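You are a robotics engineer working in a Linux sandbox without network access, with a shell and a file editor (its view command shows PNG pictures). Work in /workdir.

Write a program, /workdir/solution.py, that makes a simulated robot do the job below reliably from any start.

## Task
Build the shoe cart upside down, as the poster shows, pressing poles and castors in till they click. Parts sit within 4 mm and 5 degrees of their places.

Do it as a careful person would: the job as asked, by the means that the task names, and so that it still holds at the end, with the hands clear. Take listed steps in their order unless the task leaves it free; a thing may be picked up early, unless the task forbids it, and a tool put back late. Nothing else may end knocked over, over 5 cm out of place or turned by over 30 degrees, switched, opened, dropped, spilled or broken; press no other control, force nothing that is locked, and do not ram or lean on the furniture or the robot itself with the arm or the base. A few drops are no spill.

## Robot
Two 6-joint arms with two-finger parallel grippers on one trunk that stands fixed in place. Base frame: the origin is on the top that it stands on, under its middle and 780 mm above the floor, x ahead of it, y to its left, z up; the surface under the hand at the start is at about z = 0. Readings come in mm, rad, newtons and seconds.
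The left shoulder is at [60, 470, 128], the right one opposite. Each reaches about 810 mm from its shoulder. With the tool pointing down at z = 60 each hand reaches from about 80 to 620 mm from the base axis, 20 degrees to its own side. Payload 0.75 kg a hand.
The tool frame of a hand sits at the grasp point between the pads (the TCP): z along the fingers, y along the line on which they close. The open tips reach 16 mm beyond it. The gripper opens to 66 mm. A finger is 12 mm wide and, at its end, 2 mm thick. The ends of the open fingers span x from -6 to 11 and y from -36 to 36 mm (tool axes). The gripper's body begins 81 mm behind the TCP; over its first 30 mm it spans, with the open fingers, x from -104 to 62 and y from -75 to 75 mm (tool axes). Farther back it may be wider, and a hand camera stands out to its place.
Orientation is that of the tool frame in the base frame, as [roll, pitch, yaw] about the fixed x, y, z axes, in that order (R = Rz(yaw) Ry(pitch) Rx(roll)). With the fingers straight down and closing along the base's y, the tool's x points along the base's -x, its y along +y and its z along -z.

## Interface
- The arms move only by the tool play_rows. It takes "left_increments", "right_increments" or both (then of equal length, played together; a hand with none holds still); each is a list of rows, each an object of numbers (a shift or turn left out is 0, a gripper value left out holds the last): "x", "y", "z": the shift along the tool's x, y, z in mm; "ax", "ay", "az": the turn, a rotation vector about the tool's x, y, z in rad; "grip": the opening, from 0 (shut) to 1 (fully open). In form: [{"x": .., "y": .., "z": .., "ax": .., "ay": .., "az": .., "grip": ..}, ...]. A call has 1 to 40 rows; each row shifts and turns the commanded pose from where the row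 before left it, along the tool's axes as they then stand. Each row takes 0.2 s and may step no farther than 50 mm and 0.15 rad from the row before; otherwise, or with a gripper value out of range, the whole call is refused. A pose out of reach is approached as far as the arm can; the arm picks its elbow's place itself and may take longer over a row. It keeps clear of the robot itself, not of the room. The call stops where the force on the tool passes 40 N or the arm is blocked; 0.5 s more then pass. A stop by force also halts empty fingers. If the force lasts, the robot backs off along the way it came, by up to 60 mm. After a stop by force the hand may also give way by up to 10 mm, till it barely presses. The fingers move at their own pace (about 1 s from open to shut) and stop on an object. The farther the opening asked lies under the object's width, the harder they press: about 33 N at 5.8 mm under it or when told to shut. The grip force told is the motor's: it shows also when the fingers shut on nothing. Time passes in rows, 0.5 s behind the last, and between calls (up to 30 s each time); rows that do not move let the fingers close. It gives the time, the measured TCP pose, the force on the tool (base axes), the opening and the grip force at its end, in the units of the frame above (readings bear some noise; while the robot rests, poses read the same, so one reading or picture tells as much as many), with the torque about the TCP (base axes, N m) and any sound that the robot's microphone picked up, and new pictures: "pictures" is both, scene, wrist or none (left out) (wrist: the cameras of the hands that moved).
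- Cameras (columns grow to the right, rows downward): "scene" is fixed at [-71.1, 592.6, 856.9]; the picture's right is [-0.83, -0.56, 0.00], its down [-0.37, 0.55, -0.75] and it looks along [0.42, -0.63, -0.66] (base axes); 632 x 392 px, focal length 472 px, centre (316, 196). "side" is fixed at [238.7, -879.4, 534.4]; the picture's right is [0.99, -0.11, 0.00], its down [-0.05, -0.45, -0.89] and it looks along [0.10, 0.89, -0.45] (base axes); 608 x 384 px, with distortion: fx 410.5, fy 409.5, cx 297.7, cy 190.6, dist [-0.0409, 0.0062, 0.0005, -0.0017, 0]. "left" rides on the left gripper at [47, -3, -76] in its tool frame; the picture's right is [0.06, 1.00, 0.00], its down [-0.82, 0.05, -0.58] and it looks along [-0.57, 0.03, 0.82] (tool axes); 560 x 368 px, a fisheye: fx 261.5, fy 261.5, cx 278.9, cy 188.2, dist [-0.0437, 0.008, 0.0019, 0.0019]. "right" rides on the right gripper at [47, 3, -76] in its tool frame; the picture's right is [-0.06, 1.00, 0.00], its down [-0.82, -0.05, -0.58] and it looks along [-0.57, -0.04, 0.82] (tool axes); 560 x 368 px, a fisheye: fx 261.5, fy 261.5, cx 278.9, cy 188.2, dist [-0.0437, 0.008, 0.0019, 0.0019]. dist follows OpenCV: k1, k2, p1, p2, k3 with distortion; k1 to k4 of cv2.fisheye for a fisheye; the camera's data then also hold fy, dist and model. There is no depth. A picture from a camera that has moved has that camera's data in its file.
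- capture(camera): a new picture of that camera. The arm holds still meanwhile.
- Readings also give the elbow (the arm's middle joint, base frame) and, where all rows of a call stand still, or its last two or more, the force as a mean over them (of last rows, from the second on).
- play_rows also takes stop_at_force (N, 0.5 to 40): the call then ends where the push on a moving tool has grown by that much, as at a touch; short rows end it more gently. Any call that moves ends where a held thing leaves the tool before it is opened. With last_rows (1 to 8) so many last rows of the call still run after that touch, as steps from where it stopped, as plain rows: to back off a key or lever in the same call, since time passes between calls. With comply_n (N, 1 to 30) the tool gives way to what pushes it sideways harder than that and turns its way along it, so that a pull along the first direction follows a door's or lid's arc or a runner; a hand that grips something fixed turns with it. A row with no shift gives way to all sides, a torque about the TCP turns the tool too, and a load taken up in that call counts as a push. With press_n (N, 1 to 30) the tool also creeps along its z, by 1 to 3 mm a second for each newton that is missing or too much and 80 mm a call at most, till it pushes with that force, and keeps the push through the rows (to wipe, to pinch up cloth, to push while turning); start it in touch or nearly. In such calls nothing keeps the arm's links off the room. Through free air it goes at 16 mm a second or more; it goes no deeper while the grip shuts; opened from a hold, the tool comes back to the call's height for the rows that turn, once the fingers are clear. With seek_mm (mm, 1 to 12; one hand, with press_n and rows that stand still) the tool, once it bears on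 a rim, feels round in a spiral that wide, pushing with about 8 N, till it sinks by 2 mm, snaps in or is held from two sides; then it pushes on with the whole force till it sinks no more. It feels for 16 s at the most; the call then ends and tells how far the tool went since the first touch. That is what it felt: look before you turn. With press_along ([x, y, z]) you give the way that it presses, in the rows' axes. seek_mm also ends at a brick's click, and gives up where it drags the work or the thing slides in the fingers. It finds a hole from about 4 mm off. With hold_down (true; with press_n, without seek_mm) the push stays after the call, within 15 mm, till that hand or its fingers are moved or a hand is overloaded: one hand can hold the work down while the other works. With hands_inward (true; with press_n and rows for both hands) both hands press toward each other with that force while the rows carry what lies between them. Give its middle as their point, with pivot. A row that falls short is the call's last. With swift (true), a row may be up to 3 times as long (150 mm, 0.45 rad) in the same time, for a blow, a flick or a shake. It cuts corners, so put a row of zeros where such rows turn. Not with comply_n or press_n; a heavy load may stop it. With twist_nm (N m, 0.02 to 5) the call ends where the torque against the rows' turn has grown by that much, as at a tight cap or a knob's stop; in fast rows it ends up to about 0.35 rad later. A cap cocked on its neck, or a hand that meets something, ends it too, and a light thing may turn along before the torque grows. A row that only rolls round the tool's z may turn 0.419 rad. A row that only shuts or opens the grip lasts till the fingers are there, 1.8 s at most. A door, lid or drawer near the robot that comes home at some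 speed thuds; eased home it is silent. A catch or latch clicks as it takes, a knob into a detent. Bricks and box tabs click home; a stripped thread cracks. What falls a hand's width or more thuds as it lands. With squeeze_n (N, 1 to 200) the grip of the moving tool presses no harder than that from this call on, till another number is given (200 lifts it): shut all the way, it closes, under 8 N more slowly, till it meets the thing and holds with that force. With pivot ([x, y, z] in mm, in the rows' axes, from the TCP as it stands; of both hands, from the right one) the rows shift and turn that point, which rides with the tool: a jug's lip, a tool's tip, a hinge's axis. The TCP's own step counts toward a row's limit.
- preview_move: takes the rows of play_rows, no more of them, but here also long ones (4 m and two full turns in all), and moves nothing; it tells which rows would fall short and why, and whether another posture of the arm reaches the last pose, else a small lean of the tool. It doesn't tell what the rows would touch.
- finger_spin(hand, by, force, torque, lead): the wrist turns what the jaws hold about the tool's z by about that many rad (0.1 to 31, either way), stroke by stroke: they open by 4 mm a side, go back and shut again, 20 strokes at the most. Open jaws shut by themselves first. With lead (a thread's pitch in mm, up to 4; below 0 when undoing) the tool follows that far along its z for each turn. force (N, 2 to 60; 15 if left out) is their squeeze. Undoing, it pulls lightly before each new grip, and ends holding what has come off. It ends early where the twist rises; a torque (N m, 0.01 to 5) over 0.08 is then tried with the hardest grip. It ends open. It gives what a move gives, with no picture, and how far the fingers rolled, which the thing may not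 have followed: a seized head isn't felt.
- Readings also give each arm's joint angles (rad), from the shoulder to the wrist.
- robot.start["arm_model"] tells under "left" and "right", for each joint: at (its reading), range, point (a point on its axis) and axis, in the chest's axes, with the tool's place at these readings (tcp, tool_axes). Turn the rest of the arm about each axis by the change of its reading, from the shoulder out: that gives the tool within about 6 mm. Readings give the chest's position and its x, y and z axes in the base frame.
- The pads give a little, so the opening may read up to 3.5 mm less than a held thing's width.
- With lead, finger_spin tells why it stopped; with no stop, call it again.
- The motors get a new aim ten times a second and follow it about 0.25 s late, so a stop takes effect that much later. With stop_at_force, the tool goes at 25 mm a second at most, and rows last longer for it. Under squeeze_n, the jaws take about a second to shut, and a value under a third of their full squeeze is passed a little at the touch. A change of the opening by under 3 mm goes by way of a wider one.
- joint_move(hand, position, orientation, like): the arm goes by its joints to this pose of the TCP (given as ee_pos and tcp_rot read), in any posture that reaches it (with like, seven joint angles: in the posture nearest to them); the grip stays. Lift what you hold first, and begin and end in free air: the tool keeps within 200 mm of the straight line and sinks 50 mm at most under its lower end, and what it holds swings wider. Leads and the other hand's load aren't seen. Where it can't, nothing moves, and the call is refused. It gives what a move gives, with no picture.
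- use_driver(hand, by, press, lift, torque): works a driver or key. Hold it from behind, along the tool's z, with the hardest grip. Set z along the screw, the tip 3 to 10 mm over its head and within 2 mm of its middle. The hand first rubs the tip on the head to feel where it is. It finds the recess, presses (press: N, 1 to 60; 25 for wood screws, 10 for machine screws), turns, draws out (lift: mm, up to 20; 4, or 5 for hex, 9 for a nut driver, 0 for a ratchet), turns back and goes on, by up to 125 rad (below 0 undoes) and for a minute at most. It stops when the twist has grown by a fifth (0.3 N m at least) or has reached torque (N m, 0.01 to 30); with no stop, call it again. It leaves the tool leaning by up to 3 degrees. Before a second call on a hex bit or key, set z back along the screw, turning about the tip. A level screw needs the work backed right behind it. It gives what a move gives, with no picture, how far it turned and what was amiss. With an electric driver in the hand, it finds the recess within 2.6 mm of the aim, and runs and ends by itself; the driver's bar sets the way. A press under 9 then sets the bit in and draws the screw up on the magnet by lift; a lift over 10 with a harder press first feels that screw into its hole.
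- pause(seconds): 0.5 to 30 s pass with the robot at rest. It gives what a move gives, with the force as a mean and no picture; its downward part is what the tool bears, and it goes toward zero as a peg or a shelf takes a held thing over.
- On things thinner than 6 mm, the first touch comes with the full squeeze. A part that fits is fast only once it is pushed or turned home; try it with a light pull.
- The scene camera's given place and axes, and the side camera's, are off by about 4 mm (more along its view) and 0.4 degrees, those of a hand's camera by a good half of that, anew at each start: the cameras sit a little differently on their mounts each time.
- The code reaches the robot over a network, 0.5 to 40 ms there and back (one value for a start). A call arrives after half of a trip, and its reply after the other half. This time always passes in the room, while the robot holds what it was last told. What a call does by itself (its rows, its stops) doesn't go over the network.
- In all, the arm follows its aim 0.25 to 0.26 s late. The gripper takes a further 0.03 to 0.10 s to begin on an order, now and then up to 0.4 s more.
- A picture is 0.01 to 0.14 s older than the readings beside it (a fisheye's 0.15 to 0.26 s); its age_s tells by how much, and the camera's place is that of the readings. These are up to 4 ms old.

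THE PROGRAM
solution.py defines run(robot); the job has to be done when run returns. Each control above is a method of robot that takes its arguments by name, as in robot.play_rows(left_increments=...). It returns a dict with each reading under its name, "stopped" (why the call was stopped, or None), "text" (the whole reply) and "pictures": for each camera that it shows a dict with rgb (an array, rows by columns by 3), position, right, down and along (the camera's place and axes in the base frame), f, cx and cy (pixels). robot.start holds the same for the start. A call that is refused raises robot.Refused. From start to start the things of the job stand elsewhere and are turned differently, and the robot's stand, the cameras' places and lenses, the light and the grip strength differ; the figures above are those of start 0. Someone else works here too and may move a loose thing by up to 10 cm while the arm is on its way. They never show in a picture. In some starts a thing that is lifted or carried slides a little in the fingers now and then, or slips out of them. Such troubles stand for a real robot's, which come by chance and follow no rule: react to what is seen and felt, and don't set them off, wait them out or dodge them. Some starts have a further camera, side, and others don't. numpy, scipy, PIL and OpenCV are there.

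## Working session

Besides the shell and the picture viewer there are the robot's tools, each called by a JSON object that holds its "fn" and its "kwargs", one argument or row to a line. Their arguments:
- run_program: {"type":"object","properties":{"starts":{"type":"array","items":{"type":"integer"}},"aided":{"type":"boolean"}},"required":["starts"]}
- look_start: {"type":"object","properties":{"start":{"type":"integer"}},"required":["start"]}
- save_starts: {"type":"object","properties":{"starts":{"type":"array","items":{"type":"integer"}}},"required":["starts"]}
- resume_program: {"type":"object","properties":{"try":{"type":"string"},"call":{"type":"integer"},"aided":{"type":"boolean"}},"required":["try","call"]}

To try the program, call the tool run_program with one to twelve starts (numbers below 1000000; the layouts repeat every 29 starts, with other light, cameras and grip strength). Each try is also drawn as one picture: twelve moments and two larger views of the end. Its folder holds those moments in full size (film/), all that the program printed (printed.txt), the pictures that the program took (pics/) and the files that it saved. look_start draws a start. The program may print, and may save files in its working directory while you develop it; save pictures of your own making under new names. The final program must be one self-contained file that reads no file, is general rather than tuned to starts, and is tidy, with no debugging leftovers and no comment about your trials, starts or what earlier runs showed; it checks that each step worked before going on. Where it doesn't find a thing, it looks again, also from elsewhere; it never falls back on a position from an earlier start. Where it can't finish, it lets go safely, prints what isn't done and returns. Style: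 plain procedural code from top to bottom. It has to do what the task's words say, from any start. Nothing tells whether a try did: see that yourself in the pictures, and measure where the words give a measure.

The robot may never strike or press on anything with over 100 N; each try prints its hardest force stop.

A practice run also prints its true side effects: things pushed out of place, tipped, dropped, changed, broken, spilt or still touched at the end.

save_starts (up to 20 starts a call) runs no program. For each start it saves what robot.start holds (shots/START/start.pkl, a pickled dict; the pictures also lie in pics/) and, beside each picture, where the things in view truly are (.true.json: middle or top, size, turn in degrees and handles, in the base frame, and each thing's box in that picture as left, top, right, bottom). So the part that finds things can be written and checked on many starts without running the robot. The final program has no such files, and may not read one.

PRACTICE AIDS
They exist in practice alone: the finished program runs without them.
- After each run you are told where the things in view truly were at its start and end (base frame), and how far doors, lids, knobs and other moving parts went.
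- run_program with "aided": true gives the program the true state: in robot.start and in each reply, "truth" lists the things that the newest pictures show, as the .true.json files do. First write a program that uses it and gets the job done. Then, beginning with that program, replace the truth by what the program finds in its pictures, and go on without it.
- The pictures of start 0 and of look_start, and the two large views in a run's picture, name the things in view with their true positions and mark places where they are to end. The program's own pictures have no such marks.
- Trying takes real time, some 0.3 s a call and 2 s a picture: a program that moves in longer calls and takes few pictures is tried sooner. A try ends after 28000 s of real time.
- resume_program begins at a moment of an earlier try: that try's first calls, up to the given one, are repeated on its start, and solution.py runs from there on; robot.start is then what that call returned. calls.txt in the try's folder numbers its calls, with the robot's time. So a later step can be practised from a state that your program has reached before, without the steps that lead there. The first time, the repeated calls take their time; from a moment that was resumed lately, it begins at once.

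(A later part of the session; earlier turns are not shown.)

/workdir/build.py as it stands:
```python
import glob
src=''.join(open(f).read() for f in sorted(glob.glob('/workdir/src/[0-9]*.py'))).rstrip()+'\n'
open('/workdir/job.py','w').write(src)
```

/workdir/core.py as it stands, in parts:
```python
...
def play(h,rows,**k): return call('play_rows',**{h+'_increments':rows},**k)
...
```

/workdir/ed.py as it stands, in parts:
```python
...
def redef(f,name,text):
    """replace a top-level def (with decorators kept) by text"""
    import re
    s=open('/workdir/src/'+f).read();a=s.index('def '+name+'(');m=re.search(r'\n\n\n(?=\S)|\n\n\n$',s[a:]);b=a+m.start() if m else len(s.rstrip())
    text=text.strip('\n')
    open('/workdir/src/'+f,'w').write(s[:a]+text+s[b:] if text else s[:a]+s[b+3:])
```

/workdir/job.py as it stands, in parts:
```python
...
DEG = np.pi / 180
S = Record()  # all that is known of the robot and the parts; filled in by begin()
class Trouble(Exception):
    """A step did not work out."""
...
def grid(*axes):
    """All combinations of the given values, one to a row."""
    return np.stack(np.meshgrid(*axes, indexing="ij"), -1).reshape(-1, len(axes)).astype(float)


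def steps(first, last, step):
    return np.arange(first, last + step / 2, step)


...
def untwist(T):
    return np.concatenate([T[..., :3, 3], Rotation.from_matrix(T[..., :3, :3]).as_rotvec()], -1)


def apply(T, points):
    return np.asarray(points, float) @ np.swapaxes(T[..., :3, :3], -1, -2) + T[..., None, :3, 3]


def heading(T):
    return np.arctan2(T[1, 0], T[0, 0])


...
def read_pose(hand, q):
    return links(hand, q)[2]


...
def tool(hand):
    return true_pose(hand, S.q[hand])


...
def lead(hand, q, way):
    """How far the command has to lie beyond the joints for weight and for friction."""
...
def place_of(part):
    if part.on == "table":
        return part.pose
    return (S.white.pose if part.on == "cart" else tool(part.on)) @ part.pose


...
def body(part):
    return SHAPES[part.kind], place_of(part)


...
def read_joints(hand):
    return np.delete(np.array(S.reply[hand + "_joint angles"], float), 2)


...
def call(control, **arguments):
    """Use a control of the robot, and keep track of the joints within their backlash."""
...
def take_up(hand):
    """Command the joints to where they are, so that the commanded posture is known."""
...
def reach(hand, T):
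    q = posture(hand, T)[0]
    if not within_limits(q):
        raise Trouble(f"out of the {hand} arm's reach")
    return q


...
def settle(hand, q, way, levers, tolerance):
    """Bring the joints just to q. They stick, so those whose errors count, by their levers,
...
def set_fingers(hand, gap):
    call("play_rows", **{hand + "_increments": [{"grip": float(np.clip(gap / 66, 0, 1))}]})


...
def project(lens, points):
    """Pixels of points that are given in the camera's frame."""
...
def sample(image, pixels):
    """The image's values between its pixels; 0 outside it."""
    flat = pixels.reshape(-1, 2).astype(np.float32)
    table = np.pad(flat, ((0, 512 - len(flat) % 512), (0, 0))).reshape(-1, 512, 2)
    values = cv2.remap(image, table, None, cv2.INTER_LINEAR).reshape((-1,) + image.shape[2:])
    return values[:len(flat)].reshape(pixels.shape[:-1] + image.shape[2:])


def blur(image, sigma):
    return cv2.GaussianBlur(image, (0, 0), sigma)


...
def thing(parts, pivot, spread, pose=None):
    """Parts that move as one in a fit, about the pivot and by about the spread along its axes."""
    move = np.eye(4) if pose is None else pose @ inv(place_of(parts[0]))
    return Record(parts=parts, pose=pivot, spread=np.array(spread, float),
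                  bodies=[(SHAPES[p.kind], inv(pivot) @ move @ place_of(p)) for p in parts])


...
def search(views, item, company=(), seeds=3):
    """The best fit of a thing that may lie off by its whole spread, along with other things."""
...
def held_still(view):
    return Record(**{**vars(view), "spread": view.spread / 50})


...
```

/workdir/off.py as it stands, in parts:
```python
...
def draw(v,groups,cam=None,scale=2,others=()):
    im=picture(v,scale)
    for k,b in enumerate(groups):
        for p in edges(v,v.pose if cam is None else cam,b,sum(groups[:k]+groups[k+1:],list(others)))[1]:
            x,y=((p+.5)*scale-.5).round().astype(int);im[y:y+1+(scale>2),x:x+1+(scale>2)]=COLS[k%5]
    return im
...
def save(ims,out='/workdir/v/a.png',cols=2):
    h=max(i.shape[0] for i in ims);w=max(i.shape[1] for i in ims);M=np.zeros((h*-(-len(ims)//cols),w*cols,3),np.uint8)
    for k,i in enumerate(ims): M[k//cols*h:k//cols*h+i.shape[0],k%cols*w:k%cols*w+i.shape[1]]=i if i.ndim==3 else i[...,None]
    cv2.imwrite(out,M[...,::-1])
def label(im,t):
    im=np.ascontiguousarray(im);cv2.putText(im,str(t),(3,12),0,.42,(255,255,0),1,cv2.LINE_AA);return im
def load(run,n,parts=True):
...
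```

View /workdir/start0/pics/000_scene.png

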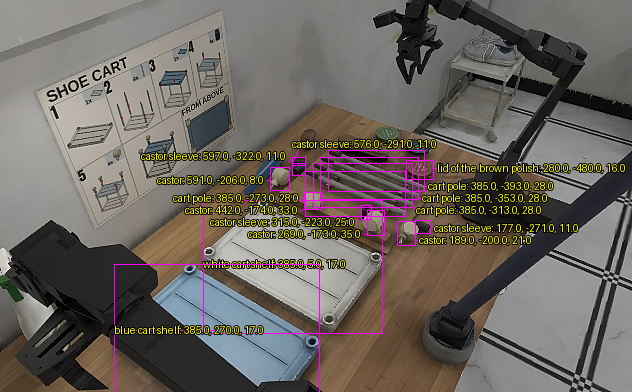

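```bash
cd /workdir; cat > t60.py <<'E'
from hooks import *
d,c,v=pickle.load(open('runs/027_start12/state_849.pkl','rb'));vars(S).update(d)
for p in S.parts:
    if p.kind in('castor',): print(p.kind,p.on,place_of(p)[:3,3].round(),round(heading(place_of(p))/DEG))
E
python t60.py; ls runs/027_start12; tail -5 runs/027_start12/calls.txt; grep -i -n "castor\|wheel" runs/027_start12/*.txt | grep -v out.txt | head -20; sed -n '/fit_next castor/,$p' runs/027_start10/out.txt | cut -c1-250; ls v | head -50
```

```text
castor table [ 205. -154.   13.] 2
castor cart [564. 123. 321.] -92
castor table [ 571. -185.   15.] -134
castor table [ 597. -172.    3.] 85
calls.txt
film
film.png
out.txt
pics
printed.txt
solution.py
state_163.pkl
state_207.pkl
state_298.pkl
state_353.pkl
state_546.pkl
state_611.pkl
state_688.pkl
state_754.pkl
state_849.pkl
views
watchdog.txt
908 1419.7 s play_rows
909 1420.9 s play_rows
910 1421.6 s play_rows
911 1422.8 s play_rows
912 1423.5 s play_rows
[680 2311s] > fit_next castor [0, 1, 2, 3]
[680 2319s]  > pick castor@[ 291. -173.   55.] right w43 [13. -1. 52.] z[-0.3  0.2 -1. ]
[685 2351s]   locate v124 0.67 0.66 [ 6.5  2.3 57.8 -5.9  0.5 -1.9]
[694 2365s]   locate v125 0.58 0.57 [-2.1  3.6 38.6 -3.7 -2.1 -0.6]
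[699 2374s]   locate v126 0.64 0.57 [ 1.3 -0.9 33.1  0.8  2.6  0.4]
[700 2376s]   arrived [-0.5  0.  -3.2 -0.1  0.1  0.1]
[701 2379s]   < grasp right 43.8 | true [305.0, -169.0, 35.0] y-90 t4 mine [ 297.2 -168.    40.7]
[704 2388s]   < look_in_hand v127 0.65 [ 1.4  0.7 -3.7 -0.7  1.4 -0.3] gap 43.8
[704 2388s]  < pick gap 43.8
[704 2388s]  > hand_over castor right 3.68
[708 2413s]   < look_in_hand v128 0.68 [ 1.5  0.7 -3.8 -0.8  1.2 -0.2] gap 43.8
[711 2426s]   locate v129 0.62 0.62 [ 9.  -4.6 57.8  1.2 -5.1  1.2]
[718 2444s]   locate v130 0.62 0.61 [ 5.7  0.9 39.9 -1.4  2.3 -0.3]
[721 2450s]   locate v131 0.63 0.63 [-1.5 -1.1 30.4  2.3 -2.8 -0.4]
[722 2454s]   arrived [-0.4 -0.5  0.4  0.  -0.   0. ]
[723 2456s]   < grasp left 34.5 | true [245.0, 63.0, 411.0] y162 t63 mine [242.4  70.7 425.1]
[728 2469s]   < look_in_hand v132 0.63 [ 1.   0.1 -2.1  1.3  2.3 -0.7] gap 34.5
[728 2469s]  > insert castor left 0 w35 [-2. -0. 44.] z[0.8 0.  0.5]
[736 2514s]   < sight v134 off [-4.4 -4.3 24.7] tilt [ 0.8 -0.5] local [-0.4  1.6 -1.8] doubt 0.65 sc [0.6, 0.66] | true [508.0, 87.0, 382.0] y177 t1 mine [505.6 100.4 383.8]
[743 2538s]   < poise off [-2.2  1.2  5.3] tilt [0.  0.1]
[746 2546s]   < sight v136 off [-6.  -4.5  1.6] tilt [0.2 0.9] local [2.4 6.  1.3] doubt 0.23 sc [0.54, 0.54] | true [507.0, 88.0, 359.0] y176 t1 mine [506.8 105.2 363.8]
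[752 2573s]   < poise off [-3.8  1.5  8.5] tilt [-0.4  1.2]
[755 2578s]   < sight v138 off [-4.6 -0.1  8.6] tilt [-0.2  1.2] local [2.8 6.2 0.8] doubt 0.13 sc [0.61, 0.59] | true [509.0, 94.0, 365.0] y177 t1 mine [508.4 109.9 370.3]
[757 2588s]   < poise off [-3.8  1.6  9.3] tilt [-0.4  0.9]
[775 2689s]   < press height -46.34 [0.8 1. ] F [-0.5 -0.7 -0.2] 13.0/1 9.1/1 8.1/0 2.2/4 -0.4/7 0.2/8 0.6/13 -1.0/17 -1.0/19 -3.8/21 -4.7/22 -12.0/22 -19.8/23 -44.7/20 -46.7/29 -46.8/30 -46.3/35 -46.1/-0
[779 2706s]   < sight v140 off [-10.8 -15.9  -5. ] tilt [2.8 5.1] local [10.3 22.  11.6] doubt 0.43 sc [0.25, 0.32] | true [524.0, 79.0, 323.0] y166 t119 mine [511.  111.5 367.5]
[786 2733s]   < poise off [-3.4  1.5  7.4] tilt [-0.8  0.4]
[789 2740s]   ! sight the castor or its seat is not seen
[789 2740s]  ! insert the castor or its seat is not seen
[789 2740s] ! fit_next the castor or its seat is not seen
trying again: the castor or its seat is not seen
[790 2745s] > fit_next castor [0, 1, 2, 3]
[790 2745s]  > find_again white shelf
[793 2759s]  < find_again [343.2  12.2   4.1]
[793 2762s]  > insert castor left 0 w35 [-1.  3. 49.] z[0.8 0.  0.6]
[800 2805s]   ! sight the castor or its seat is not seen
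[800 2805s]  ! insert the castor or its seat is not seen
[800 2805s] ! fit_next the castor or its seat is not seen
trying again: the castor or its seat is not seen
[801 2809s] > fit_next castor [0, 1, 2, 3]
[801 2809s]  > find_again white shelf
[804 2825s]  < find_again [342.8   8.7  -3.2]
[804 2825s]  > put_down castor
[804 2826s]  ! put_down no place to lay the castor down
[804 2826s] ! fit_next no place to lay the castor down
trying again: no place to lay the castor down
[805 2834s] > fit_next castor [0, 1, 2, 3]
[805 2837s]  > insert castor left 0 w35 [-0.  3. 50.] z[0.9 0.1 0.5]
[812 2874s]   < sight v148 off [ -0.6 -16.2  24.9] tilt [-1.7  8.2] local [1.3 3.7 2.1] doubt 0.16 sc [0.28, 0.27] | true [524.0, 79.0, 323.0] y166 t119 mine [511.3  98.7 382.5]
[819 2897s]   < poise off [-2.4  0.3  5.7] tilt [-0.3  0.3]
[822 2905s]   ! sight the castor or its seat is not seen
[822 2905s]  ! insert the castor or its seat is not seen
[822 2905s] ! fit_next the castor or its seat is not seen
trying again: the castor or its seat is not seen
giving up (fit_next did not work in 4 attempts); not done: the castors
[823 2910s] > finish
[823 2910s]  > put_down castor
[823 2911s]  ! put_down no place to lay the castor down
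no place to lay the castor down
[824 2924s] < finish white [342.8   8.7  -3.2] -0.47 blue [343.8   8.1 264.8] | true [349.0, 5.0, 285.0] y180 t0 mine [343.9   8.1 281.8]
[824 2924s] end
a.png
b.png
close.png
m0.png
m1.png
survey.png
```

```bash
cd /workdir; grep -h "is_seen\|insert sleeve" runs/027_start10/out.txt runs/027_start12/out.txt | cut -c1-200; cat t50.py; cat off.py; python - <<'E'
import pickle
for n in (138,140):
    v=pickle.load(open('/workdir/runs/027_start10/views/%03d.pkl'%n,'rb'))
    for t in v['truth']: 
        if t['centre'][2]>100: print(n,{k:t[k] for k in t if k!='boxes' and k!='box'})
E
```

```text
[486 1685s]  > insert sleeve left 0 w22 [-8. -0. 30.] z[ 0.8 -0.  -0.5]
[527 1817s]   < is_seen v97 True 0.85 | true [513.0, 102.0, 319.0] y3 t0 mine [511.  103.  320.4]
[543 1857s]  > insert sleeve right 1 w22 [-8.  0. 23.] z[ 0.8  0.  -0.6]
[581 1986s]   < is_seen v105 True 0.92 | true [513.0, -98.0, 319.0] y-100 t0 mine [508.1 -99.3 319.6]
[599 2036s]  > insert sleeve right 2 w22 [-7. -0. 19.] z[ 1. -0.  0.]
[636 2173s]   < is_seen v114 True 0.84 | true [181.0, 105.0, 319.0] y-9 t0 mine [177.5 106.5 320.8]
[657 2229s]  > insert sleeve right 3 w22 [-5.  0. 27.] z[ 0.6 -0.  -0.8]
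[680 2311s]   < is_seen v123 True 0.82 | true [180.0, -98.0, 319.0] y-160 t0 mine [175.  -94.6 320. ]
[491 1957s]  > insert sleeve left 0 w22 [-0. -9.  6.] z[-0.   0.8  0.6]
[546 2187s]   < is_seen v95 True 0.91 | true [564.0, 118.0, 319.0] y85 t178 mine [562.1 124.2 319. ]
[568 2247s]  > insert sleeve right 1 w22 [-7. -0. 14.] z[ 1. -0.  0.]
[611 2407s]   < is_seen v105 True 0.83 | true [559.0, -85.0, 326.0] y-22 t2 mine [557.4 -80.3 325.8]
[624 2452s]  > insert sleeve right 2 w22 [-5.  0. 29.] z[ 0.8  0.  -0.6]
[688 2697s]   < is_seen v117 True 0.75 | true [235.0, 131.0, 319.0] y43 t2 mine [230.4 130.  318.2]
[705 2754s]  > insert sleeve right 3 w22 [-7.  1. 25.] z[ 0.6  0.  -0.8]
[754 2919s]   < is_seen v127 True 0.75 | true [228.0, -74.0, 326.0] y138 t2 mine [226.1 -72.3 324.9]
import sys,pickle,numpy as np,cv2
run=sys.argv[1];ims=[]
for n in sys.argv[2:]:
    d=pickle.load(open(f'runs/{run}/views/{int(n):03d}.pkl','rb'));im=np.ascontiguousarray(d['lens']['rgb'][:368,:560]).copy()
    cv2.putText(im,f"{n} {d['camera']} c{d['call']}",(5,18),0,.6,(255,255,0),2);ims.append(im)
while len(ims)%3: ims.append(0*ims[0])
cv2.imwrite('v/a.png',np.vstack([np.hstack(ims[i:i+3]) for i in range(0,len(ims),3)])[...,::-1])
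"""offline helpers"""
import os;os.environ['OMP_NUM_THREADS']='1'
import build,job,pickle,json,glob,time,tab
from job import *
np.set_printoptions(suppress=True,linewidth=200,precision=2)
def fake(s):
    st=pickle.load(open(f'/workdir/shots/{s}/start.pkl','rb'))
    S.reply=st;S.q={h:read_joints(h) for h in OTHER};S.errors={h:0*ERROR_SPREAD for h in OTHER};S.parts=[];S.held={h:None for h in OTHER};S.rack=None
    S.random=np.random.default_rng(0);S.margin=16;S.white_tint={};S.lenses=st["pictures"];S.clutter_height=45
    S.mount={h:inv(frame(Rotation.from_euler('xyz',st[h+'_tcp_rot']).as_matrix(),st[h+'_ee_pos']))@camera_pose(st['pictures'][h]) for h in OTHER}
    return st
def picture(v,scale=1,gamma=.7):
    im=((v.lens['rgb']/255.)**gamma*255).astype(np.uint8);return cv2.resize(im,None,fx=scale,fy=scale,interpolation=cv2.INTER_CUBIC)
COLS=[(255,0,0),(0,255,0),(255,0,255),(0,255,255),(255,255,0)]
def draw(v,groups,cam=None,scale=2,others=()):
    im=picture(v,scale)
    for k,b in enumerate(groups):
        for p in edges(v,v.pose if cam is None else cam,b,sum(groups[:k]+groups[k+1:],list(others)))[1]:
            x,y=((p+.5)*scale-.5).round().astype(int);im[y:y+1+(scale>2),x:x+1+(scale>2)]=COLS[k%5]
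    return im
def crop(im,v,p,scale,half,cam=None,size=None):
    x,y=((project(v.lens,apply(inv(v.pose if cam is None else cam),[p])[0])+.5)*scale).astype(int);half=int(half*scale)
    x=int(np.clip(x,0,im.shape[1]));y=int(np.clip(y,0,im.shape[0]))
    im=np.pad(im,((half,half),(half,half),(0,0)))[y:y+2*half,x:x+2*half];return cv2.resize(im,(size,size),interpolation=cv2.INTER_AREA) if size else im
def save(ims,out='/workdir/v/a.png',cols=2):
    h=max(i.shape[0] for i in ims);w=max(i.shape[1] for i in ims);M=np.zeros((h*-(-len(ims)//cols),w*cols,3),np.uint8)
    for k,i in enumerate(ims): M[k//cols*h:k//cols*h+i.shape[0],k%cols*w:k%cols*w+i.shape[1]]=i if i.ndim==3 else i[...,None]
    cv2.imwrite(out,M[...,::-1])
def label(im,t):
    im=np.ascontiguousarray(im);cv2.putText(im,str(t),(3,12),0,.42,(255,255,0),1,cv2.LINE_AA);return im
def load(run,n,parts=True):
    d=pickle.load(open(glob.glob(f'/workdir/runs/{run}/views/%03d.pkl'%n)[0],'rb'))
    S.q=d['q'];S.errors=d['errors'];S.mount=d['mount'];S.white_tint=d.get('white',{'left':np.array([5.18,-.01,.03]),'right':np.array([5.13,-.03,.03])});S.clutter_height=45;S.reply={h+'_finger_gap':d['gaps'][h] for h in OTHER}
    S.held={h:None for h in OTHER};S.random=getattr(S,'random',None) or np.random.default_rng(0);S.margin=18
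    if parts:
        S.parts=[]
        for k,on,T in d['parts']: new_part(k,T).was=on
        if S.parts: S.white,S.blue=S.parts[:2]
    S.lenses={**pickle.load(open('/workdir/shots/0/start.pkl','rb'))['pictures'],d['camera']:d['lens']} if not hasattr(S,'lenses') else {**S.lenses,d['camera']:d['lens']}
    v=make_view(d['camera'],d['lens']);v.truth=d['truth'];v.n=n;return v
138 {'name': 'blue cart shelf', 'centre': [347.0, 3.0, 285.0], 'size': [360.0, 230.0, 34.0], 'yaw': 180.0, 'tilt': 0, 'foot_top_z': [267.0, 302.0]}
138 {'name': 'castor sleeve', 'centre': [513.0, -99.0, 319.0], 'size': [23.0, 22.0, 34.0], 'yaw': -100.0, 'tilt': 0, 'foot_top_z': [301.0, 336.0]}
138 {'name': 'castor sleeve', 'centre': [181.0, 106.0, 319.0], 'size': [23.0, 22.0, 34.0], 'yaw': -9.0, 'tilt': 0, 'foot_top_z': [302.0, 336.0]}
138 {'name': 'castor sleeve', 'centre': [514.0, 104.0, 318.0], 'size': [23.0, 22.0, 34.0], 'yaw': 3.0, 'tilt': 0, 'foot_top_z': [301.0, 335.0]}
138 {'name': 'castor sleeve', 'centre': [180.0, -98.0, 319.0], 'size': [23.0, 22.0, 34.0], 'yaw': -160.0, 'tilt': 0, 'foot_top_z': [302.0, 336.0]}
138 {'name': 'cart pole', 'centre': [181.0, 106.0, 162.0], 'size': [16.0, 16.0, 308.0], 'yaw': 31.0, 'tilt': 0, 'foot_top_z': [8.0, 316.0]}
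138 {'name': 'cart pole', 'centre': [180.0, -97.0, 162.0], 'size': [16.0, 16.0, 308.0], 'yaw': -84.0, 'tilt': 0, 'foot_top_z': [8.0, 316.0]}
138 {'name': 'castor', 'centre': [509.0, 94.0, 365.0], 'size': [35.0, 46.0, 47.0], 'yaw': 177.0, 'tilt': 1, 'foot_top_z': [342.0, 389.0]}
138 {'name': 'cart pole', 'centre': [514.0, 104.0, 162.0], 'size': [16.0, 16.0, 308.0], 'yaw': -61.0, 'tilt': 0, 'foot_top_z': [8.0, 316.0]}
138 {'name': 'cart pole', 'centre': [513.0, -99.0, 162.0], 'size': [16.0, 16.0, 308.0], 'yaw': -75.0, 'tilt': 0, 'foot_top_z': [8.0, 316.0]}
138 {'name': 'second cart wheel pair', 'centre': [510.0, 94.0, 389.0], 'moves': 'turns', 'axis': [-1.0, 0.05, 0.01], 'pivot': [510.0, 94.0, 389.0], 'now': 4.7, 'shut_open': [0.0, 360.0]}
140 {'name': 'blue cart shelf', 'centre': [349.0, 5.0, 285.0], 'size': [360.0, 230.0, 34.0], 'yaw': 180.0, 'tilt': 0, 'foot_top_z': [268.0, 302.0]}
140 {'name': 'castor sleeve', 'centre': [515.0, -97.0, 319.0], 'size': [23.0, 22.0, 34.0], 'yaw': -100.0, 'tilt': 0, 'foot_top_z': [302.0, 336.0]}
140 {'name': 'castor sleeve', 'centre': [183.0, 107.0, 319.0], 'size': [23.0, 22.0, 34.0], 'yaw': -9.0, 'tilt': 0, 'foot_top_z': [302.0, 336.0]}
140 {'name': 'castor sleeve', 'centre': [515.0, 108.0, 396.0], 'size': [23.0, 22.0, 34.0], 'yaw': -1.0, 'tilt': 9, 'foot_top_z': [377.0, 414.0]}
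140 {'name': 'castor sleeve', 'centre': [183.0, -97.0, 319.0], 'size': [23.0, 22.0, 34.0], 'yaw': -160.0, 'tilt': 0, 'foot_top_z': [302.0, 336.0]}
140 {'name': 'cart pole', 'centre': [183.0, 107.0, 162.0], 'size': [16.0, 16.0, 308.0], 'yaw': 31.0, 'tilt': 0, 'foot_top_z': [8.0, 316.0]}
140 {'name': 'cart pole', 'centre': [182.0, -96.0, 162.0], 'size': [16.0, 16.0, 308.0], 'yaw': -84.0, 'tilt': 0, 'foot_top_z': [8.0, 316.0]}
140 {'name': 'castor', 'centre': [524.0, 79.0, 323.0], 'size': [35.0, 46.0, 47.0], 'yaw': 166.0, 'tilt': 119, 'foot_top_z': [292.0, 355.0]}
140 {'name': 'cart pole', 'centre': [516.0, 106.0, 162.0], 'size': [16.0, 16.0, 308.0], 'yaw': -61.0, 'tilt': 0, 'foot_top_z': [8.0, 316.0]}
140 {'name': 'cart pole', 'centre': [515.0, -97.0, 162.0], 'size': [16.0, 16.0, 308.0], 'yaw': -75.0, 'tilt': 0, 'foot_top_z': [8.0, 316.0]}
140 {'name': 'second cart wheel pair', 'centre': [519.0, 59.0, 312.0], 'moves': 'turns', 'axis': [-0.97, 0.23, 0.0], 'pivot': [519.0, 59.0, 312.0], 'now': 50.8, 'shut_open': [0.0, 360.0]}
```

```bash
cd /workdir; cp -r src src_bak2; cat ed.py; cat > e1.py <<'E'
from ed import *
redef('50_motion','drive','''def play(hand, rows):
    """Play rows. After a stop the commanded posture is not known, so it is set anew."""
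    for first in range(0, len(rows), 40):
        reply = call("play_rows", **{hand + "_increments": rows[first:first + 40]})
        if reply["stopped"]:
            take_up(hand)
            raise Trouble(f"the {hand} arm stopped: {reply['stopped']}")


def drive(hand, commands, pace):
    """Lead the command through the given postures, by about pace mm a row."""
    way = [S.command[hand]]
    for q in commands:
        probe = read_pose(hand, np.linspace(way[-1], q, 9))
        moves = 8 * untwist(inv(probe[:-1]) @ probe[1:])
        count = max(norm(moves[:, :3], axis=1).max() / pace, np.abs(q - way[-1]).max() / .16,
                    norm(moves[:, 3:], axis=1).max() / min(.13, pace / 200))
        way += list(np.linspace(way[-1], q, int(count) + 2)[1:])
    poses = read_pose(hand, np.array(way))
    play(hand, [dict(zip(("x", "y", "z", "ax", "ay", "az"), row))
                for row in untwist(inv(poses[:-1]) @ poses[1:]).tolist()])
    S.command[hand] = way[-1]
''')
redef('50_motion','settle','''def settle(hand, T, onward, points, tolerance, pace=15):
    """Bring points that ride on the tool just to where they are with the tool at T. As the joints
    stick, all take a short run in the way in which they are to go on. Gives these ways."""
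    q, beyond = reach(hand, np.array([T, at(4 * onward) @ T]))
    way, across = np.where(beyond > q, 1, -1), np.eye(3) - .7 * np.outer(onward, onward)
    runs = ((2 * q - beyond - way * 1.5 / JOINT_SCALE, -way), (q, way))
    for k in range(4):
        back, there = (goal + lead(hand, q, sign) + S.trim[hand] for goal, sign in runs)
        drive(hand, [back] * 2 + [there] * 4, pace)
        S.q[hand] = read_joints(hand) - way * BACKLASH
        misses = (apply(tool(hand), points) - apply(T, points)) @ across
        if norm(misses, axis=1).max() < tolerance * (1 + k / 4):
            break
        S.trim[hand] = np.clip(S.trim[hand] + .85 * (q - S.q[hand]), -.03, .03)
    return way
''')
redef('50_motion','set_fingers','''def set_fingers(hand, gap):
    play(hand, [{"grip": float(np.clip(gap / 66, 0, 1))}])
''')
E
python e1.py; cat t51.py; grep -n "take_shelf" -A8 runs/027_start17/out.txt | cut -c1-170 | head -70
```

```text
def sub(f,a,b):
    s=open('/workdir/src/'+f).read(); assert s.count(a)==1,(f,a,s.count(a)); open('/workdir/src/'+f,'w').write(s.replace(a,b))
def redef(f,name,text):
    """replace a top-level def (with decorators kept) by text"""
    import re
    s=open('/workdir/src/'+f).read();a=s.index('def '+name+'(');m=re.search(r'\n\n\n(?=\S)|\n\n\n$',s[a:]);b=a+m.start() if m else len(s.rstrip())
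    text=text.strip('\n')
    open('/workdir/src/'+f,'w').write(s[:a]+text+s[b:] if text else s[:a]+s[b+3:])
from off import *
import sys
ims=[]
for a in sys.argv[1:]:
    run,n=a.split(':');v=load('027_start'+run,int(n))
    d=pickle.load(open(f'runs/027_start{run}/views/%03d.pkl'%int(n),'rb'))
    print(a,'blue',S.blue.pose[:3,3],heading(S.blue.pose)/DEG,'tool',tool('left')[:3,3],[(t['centre'],t['yaw'],t['tilt']) for t in v.truth or [] if 'shelf' in t['name']],'q',S.q['left'])
    ims.append(label(draw(v,[[body(S.blue)],[body(S.white)]],scale=1),a))
save(ims,cols=3)
97:[343 1238s]   > take_shelf 29
98-[349 1263s]    locate v65 0.62 0.61 [ 0.9  0.6 62.1 -0.1  0.4  0.1]
99-[352 1269s]    locate v66 0.56 0.55 [-11.7   0.4  45.5  -1.7  -0.3   0.2]
100-[357 1279s]    locate v67 0.49 0.49 [-8.9  1.1 35.3 -0.8  0.7 -0.9]
101-[359 1285s]    arrived [ -2.   -1.2 -14.7   1.   -1.3  -0.2]
102-[362 1310s]    ! grasp the left hand did not get hold of the blue shelf
103:[362 1310s]   ! take_shelf the left hand did not get hold of the blue shelf
104-[362 1310s]  ! move_by_rim the left hand did not get hold of the blue shelf
105-[362 1310s] ! fit_blue_shelf the left hand did not get hold of the blue shelf
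106-trying again: the left hand did not get hold of the blue shelf
107-[363 1312s] > fit_blue_shelf
108-[363 1312s]  > move_by_rim 78.0
109:[363 1312s]   > take_shelf 29
110-[368 1320s]    locate v68 0.62 0.62 [-4.6  3.1 69.  -1.5 -0.2 -0.2]
111-[375 1333s]    locate v69 0.6 0.48 [ 1.  -1.3 34.3  0.9  0.5  0.7]
112-[376 1337s]    arrived [  0.1  -0.9 -15.9   0.5  -1.2  -0.2]
113-[379 1359s]    ! grasp the left hand did not get hold of the blue shelf
114:[379 1359s]   ! take_shelf the left hand did not get hold of the blue shelf
115-[379 1359s]  ! move_by_rim the left hand did not get hold of the blue shelf
116-[379 1359s] ! fit_blue_shelf the left hand did not get hold of the blue shelf
117-trying again: the left hand did not get hold of the blue shelf
118-[380 1361s] > fit_blue_shelf
119-[380 1361s]  > move_by_rim 78.0
120:[380 1361s]   > take_shelf 29
121-[384 1367s]    locate v70 0.61 0.61 [-0.6  1.7 65.8 -0.5 -0.3 -0.7]
122-[387 1373s]    locate v71 0.61 0.47 [-0.9 -1.9 36.9  0.1 -0.1  0.6]
123-[388 1377s]    arrived [  0.6  -0.3 -17.9   0.9  -1.   -0.1]
124-[391 1407s]    ! grasp the left hand did not get hold of the blue shelf
125:[391 1407s]   ! take_shelf the left hand did not get hold of the blue shelf
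126-[391 1407s]  ! move_by_rim the left hand did not get hold of the blue shelf
127-[391 1407s] ! fit_blue_shelf the left hand did not get hold of the blue shelf
128-trying again: the left hand did not get hold of the blue shelf
129-[392 1409s] > fit_blue_shelf
130-[392 1409s]  > move_by_rim 78.0
131:[392 1409s]   > take_shelf 29
132-[396 1416s]    locate v72 0.63 0.63 [ 0.3  4.9 65.5 -0.1  0.  -0.4]
133-[401 1426s]    locate v73 0.57 0.47 [ 0.2 -3.5 34.4  0.5  0.7  0.4]
134-[404 1431s]    locate v74 0.64 0.53 [-1.   3.1 33.3 -0.4 -0.  -0.7]
135-[405 1436s]    arrived [  0.2  -1.7 -17.5   1.1  -1.1  -0.2]
136-[408 1463s]    ! grasp the left hand did not get hold of the blue shelf
137:[408 1463s]   ! take_shelf the left hand did not get hold of the blue shelf
138-[408 1463s]  ! move_by_rim the left hand did not get hold of the blue shelf
139-[408 1463s] ! fit_blue_shelf the left hand did not get hold of the blue shelf
140-trying again: the left hand did not get hold of the blue shelf
141-giving up (fit_blue_shelf did not work in 4 attempts); not done: the blue shelf, the sleeves, the castors
142-[409 1465s] > finish
143-[411 1472s] < finish white [342.5  53.7   0.8] -0.06 blue [370.3 331.8  -6.5] | true [349.0, 325.0, 17.0] y0 t0 mine [370.4 330.7  10.5]
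144-[411 1472s] endTraceback (most recent call last):
  File "/workdir/e1.py", line 2, in <module>
    redef('50_motion','drive','''def play(hand, rows):
    ~~~~~^^^^^^^^^^^^^^^^^^^^^^^^^^^^^^^^^^^^^^^^^^^^^
        """Play rows. After a stop the commanded posture is not known, so it is set anew."""
        ^^^^^^^^^^^^^^^^^^^^^^^^^^^^^^^^^^^^^^^^^^^^^^^^^^^^^^^^^^^^^^^^^^^^^^^^^^^^^^^^^^^^
    ...<19 lines>...
        S.command[hand] = way[-1]
        ^^^^^^^^^^^^^^^^^^^^^^^^^
    ''')
    ^^^^
  File "/workdir/ed.py", line 6, in redef
    s=open('/workdir/src/'+f).read();a=s.index('def '+name+'(');m=re.search(r'\n\n\n(?=\S)|\n\n\n$',s[a:]);b=a+m.start() if m else len(s.rstrip())
      ~~~~^^^^^^^^^^^^^^^^^^^
FileNotFoundError: [Errno 2] No such file or directory: '/workdir/src/50_motion'
```

```bash
cd /workdir; sed -i "s/'50_motion'/'50_motion.py'/" e1.py; python e1.py; cat > t51.py <<'E'
from off import *
import sys
ims=[]
for a in sys.argv[1:]:
    run,n=a.split(':');v=load('027_start'+run,int(n))
    ims.append(label(draw(v,[[body(S.blue)],[body(S.white)]],scale=1),a))
save(ims,cols=3)
E
for s in 3 4 6 10 12 17 21 25; do echo $s $(grep -A3 "take_shelf 29" runs/027_start$s/out.txt | grep -o "locate v[0-9]*" | tr -d '\n'); done; python t51.py 17:65 17:66 17:67 12:$(grep -A3 "take_shelf 29" runs/027_start12/out.txt | grep -o "locate v[0-9]*" | head -1| tr -dc 0-9) 25:$(grep -A3 "take_shelf 29" runs/027_start25/out.txt | grep -o "locate v[0-9]*" | head -1| tr -dc 0-9) 4:$(grep -A3 "take_shelf 29" runs/027_start4/out.txt | grep -o "locate v[0-9]*" | head -1| tr -dc 0-9)
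```

```text
3 locate v87locate v88
4 locate v28locate v29locate v30locate v70locate v71locate v72
6 locate v80locate v81locate v82
10 locate v73locate v74locate v75
12 locate v69locate v70locate v71
17 locate v65locate v66locate v67locate v68locate v69locate v70locate v71locate v72locate v73locate v74
21 locate v30locate v31locate v32locate v79locate v80locate v81
25 locate v76locate v77locate v78locate v79locate v80locate v82locate v83locate v84locate v85locate v86
```

View /workdir/v/a.png

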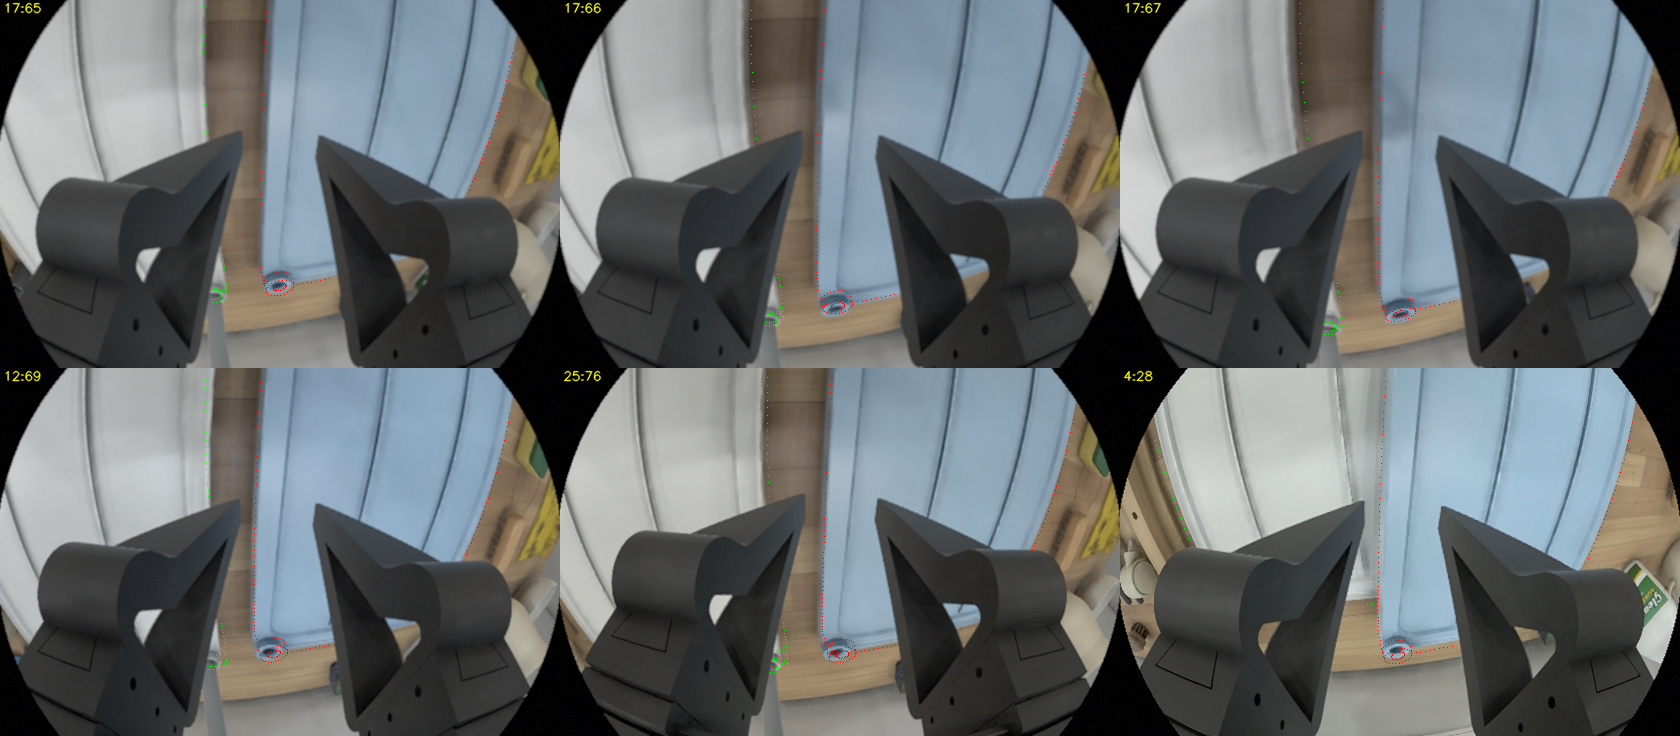

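```bash
cd /workdir; cat > t61.py <<'E'
from off import *
ims=[]
for run,n in (('17',65),('12',69),('10',73),('3',87),('12',5),('12',7),('10',5),('10',11),('10',12)):
    v=load('027_start'+run,n)
    for sh in (S.blue,S.white) if n<20 else (S.blue,):
        f=search([held_still(v)],thing([sh],sh.pose,(4,4,2,.006,.006,.01)))
        P=apply(f.places[0],grid(steps(-190,190,.5),steps(-125,125,.5),[20.5]))
        im=sample(v.lens['rgb'],project(v.lens,apply(inv(v.pose),P))).reshape(761,501,3)
        ims.append(label(cv2.resize(im,None,fx=.55,fy=.55,interpolation=cv2.INTER_AREA),'%s:%d %.2f'%(run,n,f.scores[0])))
        g=im[300:460].mean((0,2));d=blur(g[:,None].astype(np.float32),6)[:,0]-g
        print(run,n,sh.kind,[(k/2-125,int(d[k])) for k in range(1,500) if d[k]>d[k-1] and d[k]>=d[k+1] and d[k]>5])
save(ims,cols=7)
E
python t61.py
```

```text
17 65 blue shelf [(-119.0, 13), (-115.5, 17), (-99.0, 21), (-79.5, 6), (-39.5, 39), (41.0, 26)]
12 69 blue shelf [(-122.0, 16), (-119.0, 12), (-102.0, 29), (-78.0, 7), (-42.0, 43), (40.0, 32)]
10 73 blue shelf [(-122.5, 13), (-119.5, 9), (-102.0, 22), (-77.0, 6), (-42.0, 36), (40.0, 29)]
3 87 blue shelf [(-121.5, 14), (-119.0, 11), (-102.0, 25), (-76.5, 6), (-42.0, 35), (40.0, 26)]
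12 5 blue shelf [(-117.0, 23), (-99.5, 23), (-67.5, 13), (39.5, 11), (120.0, 13)]
12 5 white shelf [(-37.5, 17), (45.0, 21), (103.5, 9), (121.0, 23)]
12 7 blue shelf [(-119.0, 14), (-100.0, 10), (117.5, 11)]
12 7 white shelf [(-101.5, 5), (-40.5, 14), (40.0, 17), (116.5, 17)]
10 5 blue shelf [(-118.5, 14), (-100.0, 11)]
10 5 white shelf [(-39.5, 6), (41.0, 12), (99.5, 11), (117.5, 20)]
10 11 blue shelf [(-116.0, 11)]
10 11 white shelf [(-83.0, 5), (-44.0, 5), (-41.0, 6), (40.0, 26), (100.5, 13), (119.5, 21)]
10 12 blue shelf [(-39.5, 5), (41.0, 11)]
10 12 white shelf [(-118.0, 7), (-99.5, 7), (-45.0, 5), (-36.0, 6), (39.5, 24), (100.5, 15), (119.0, 15)]
```

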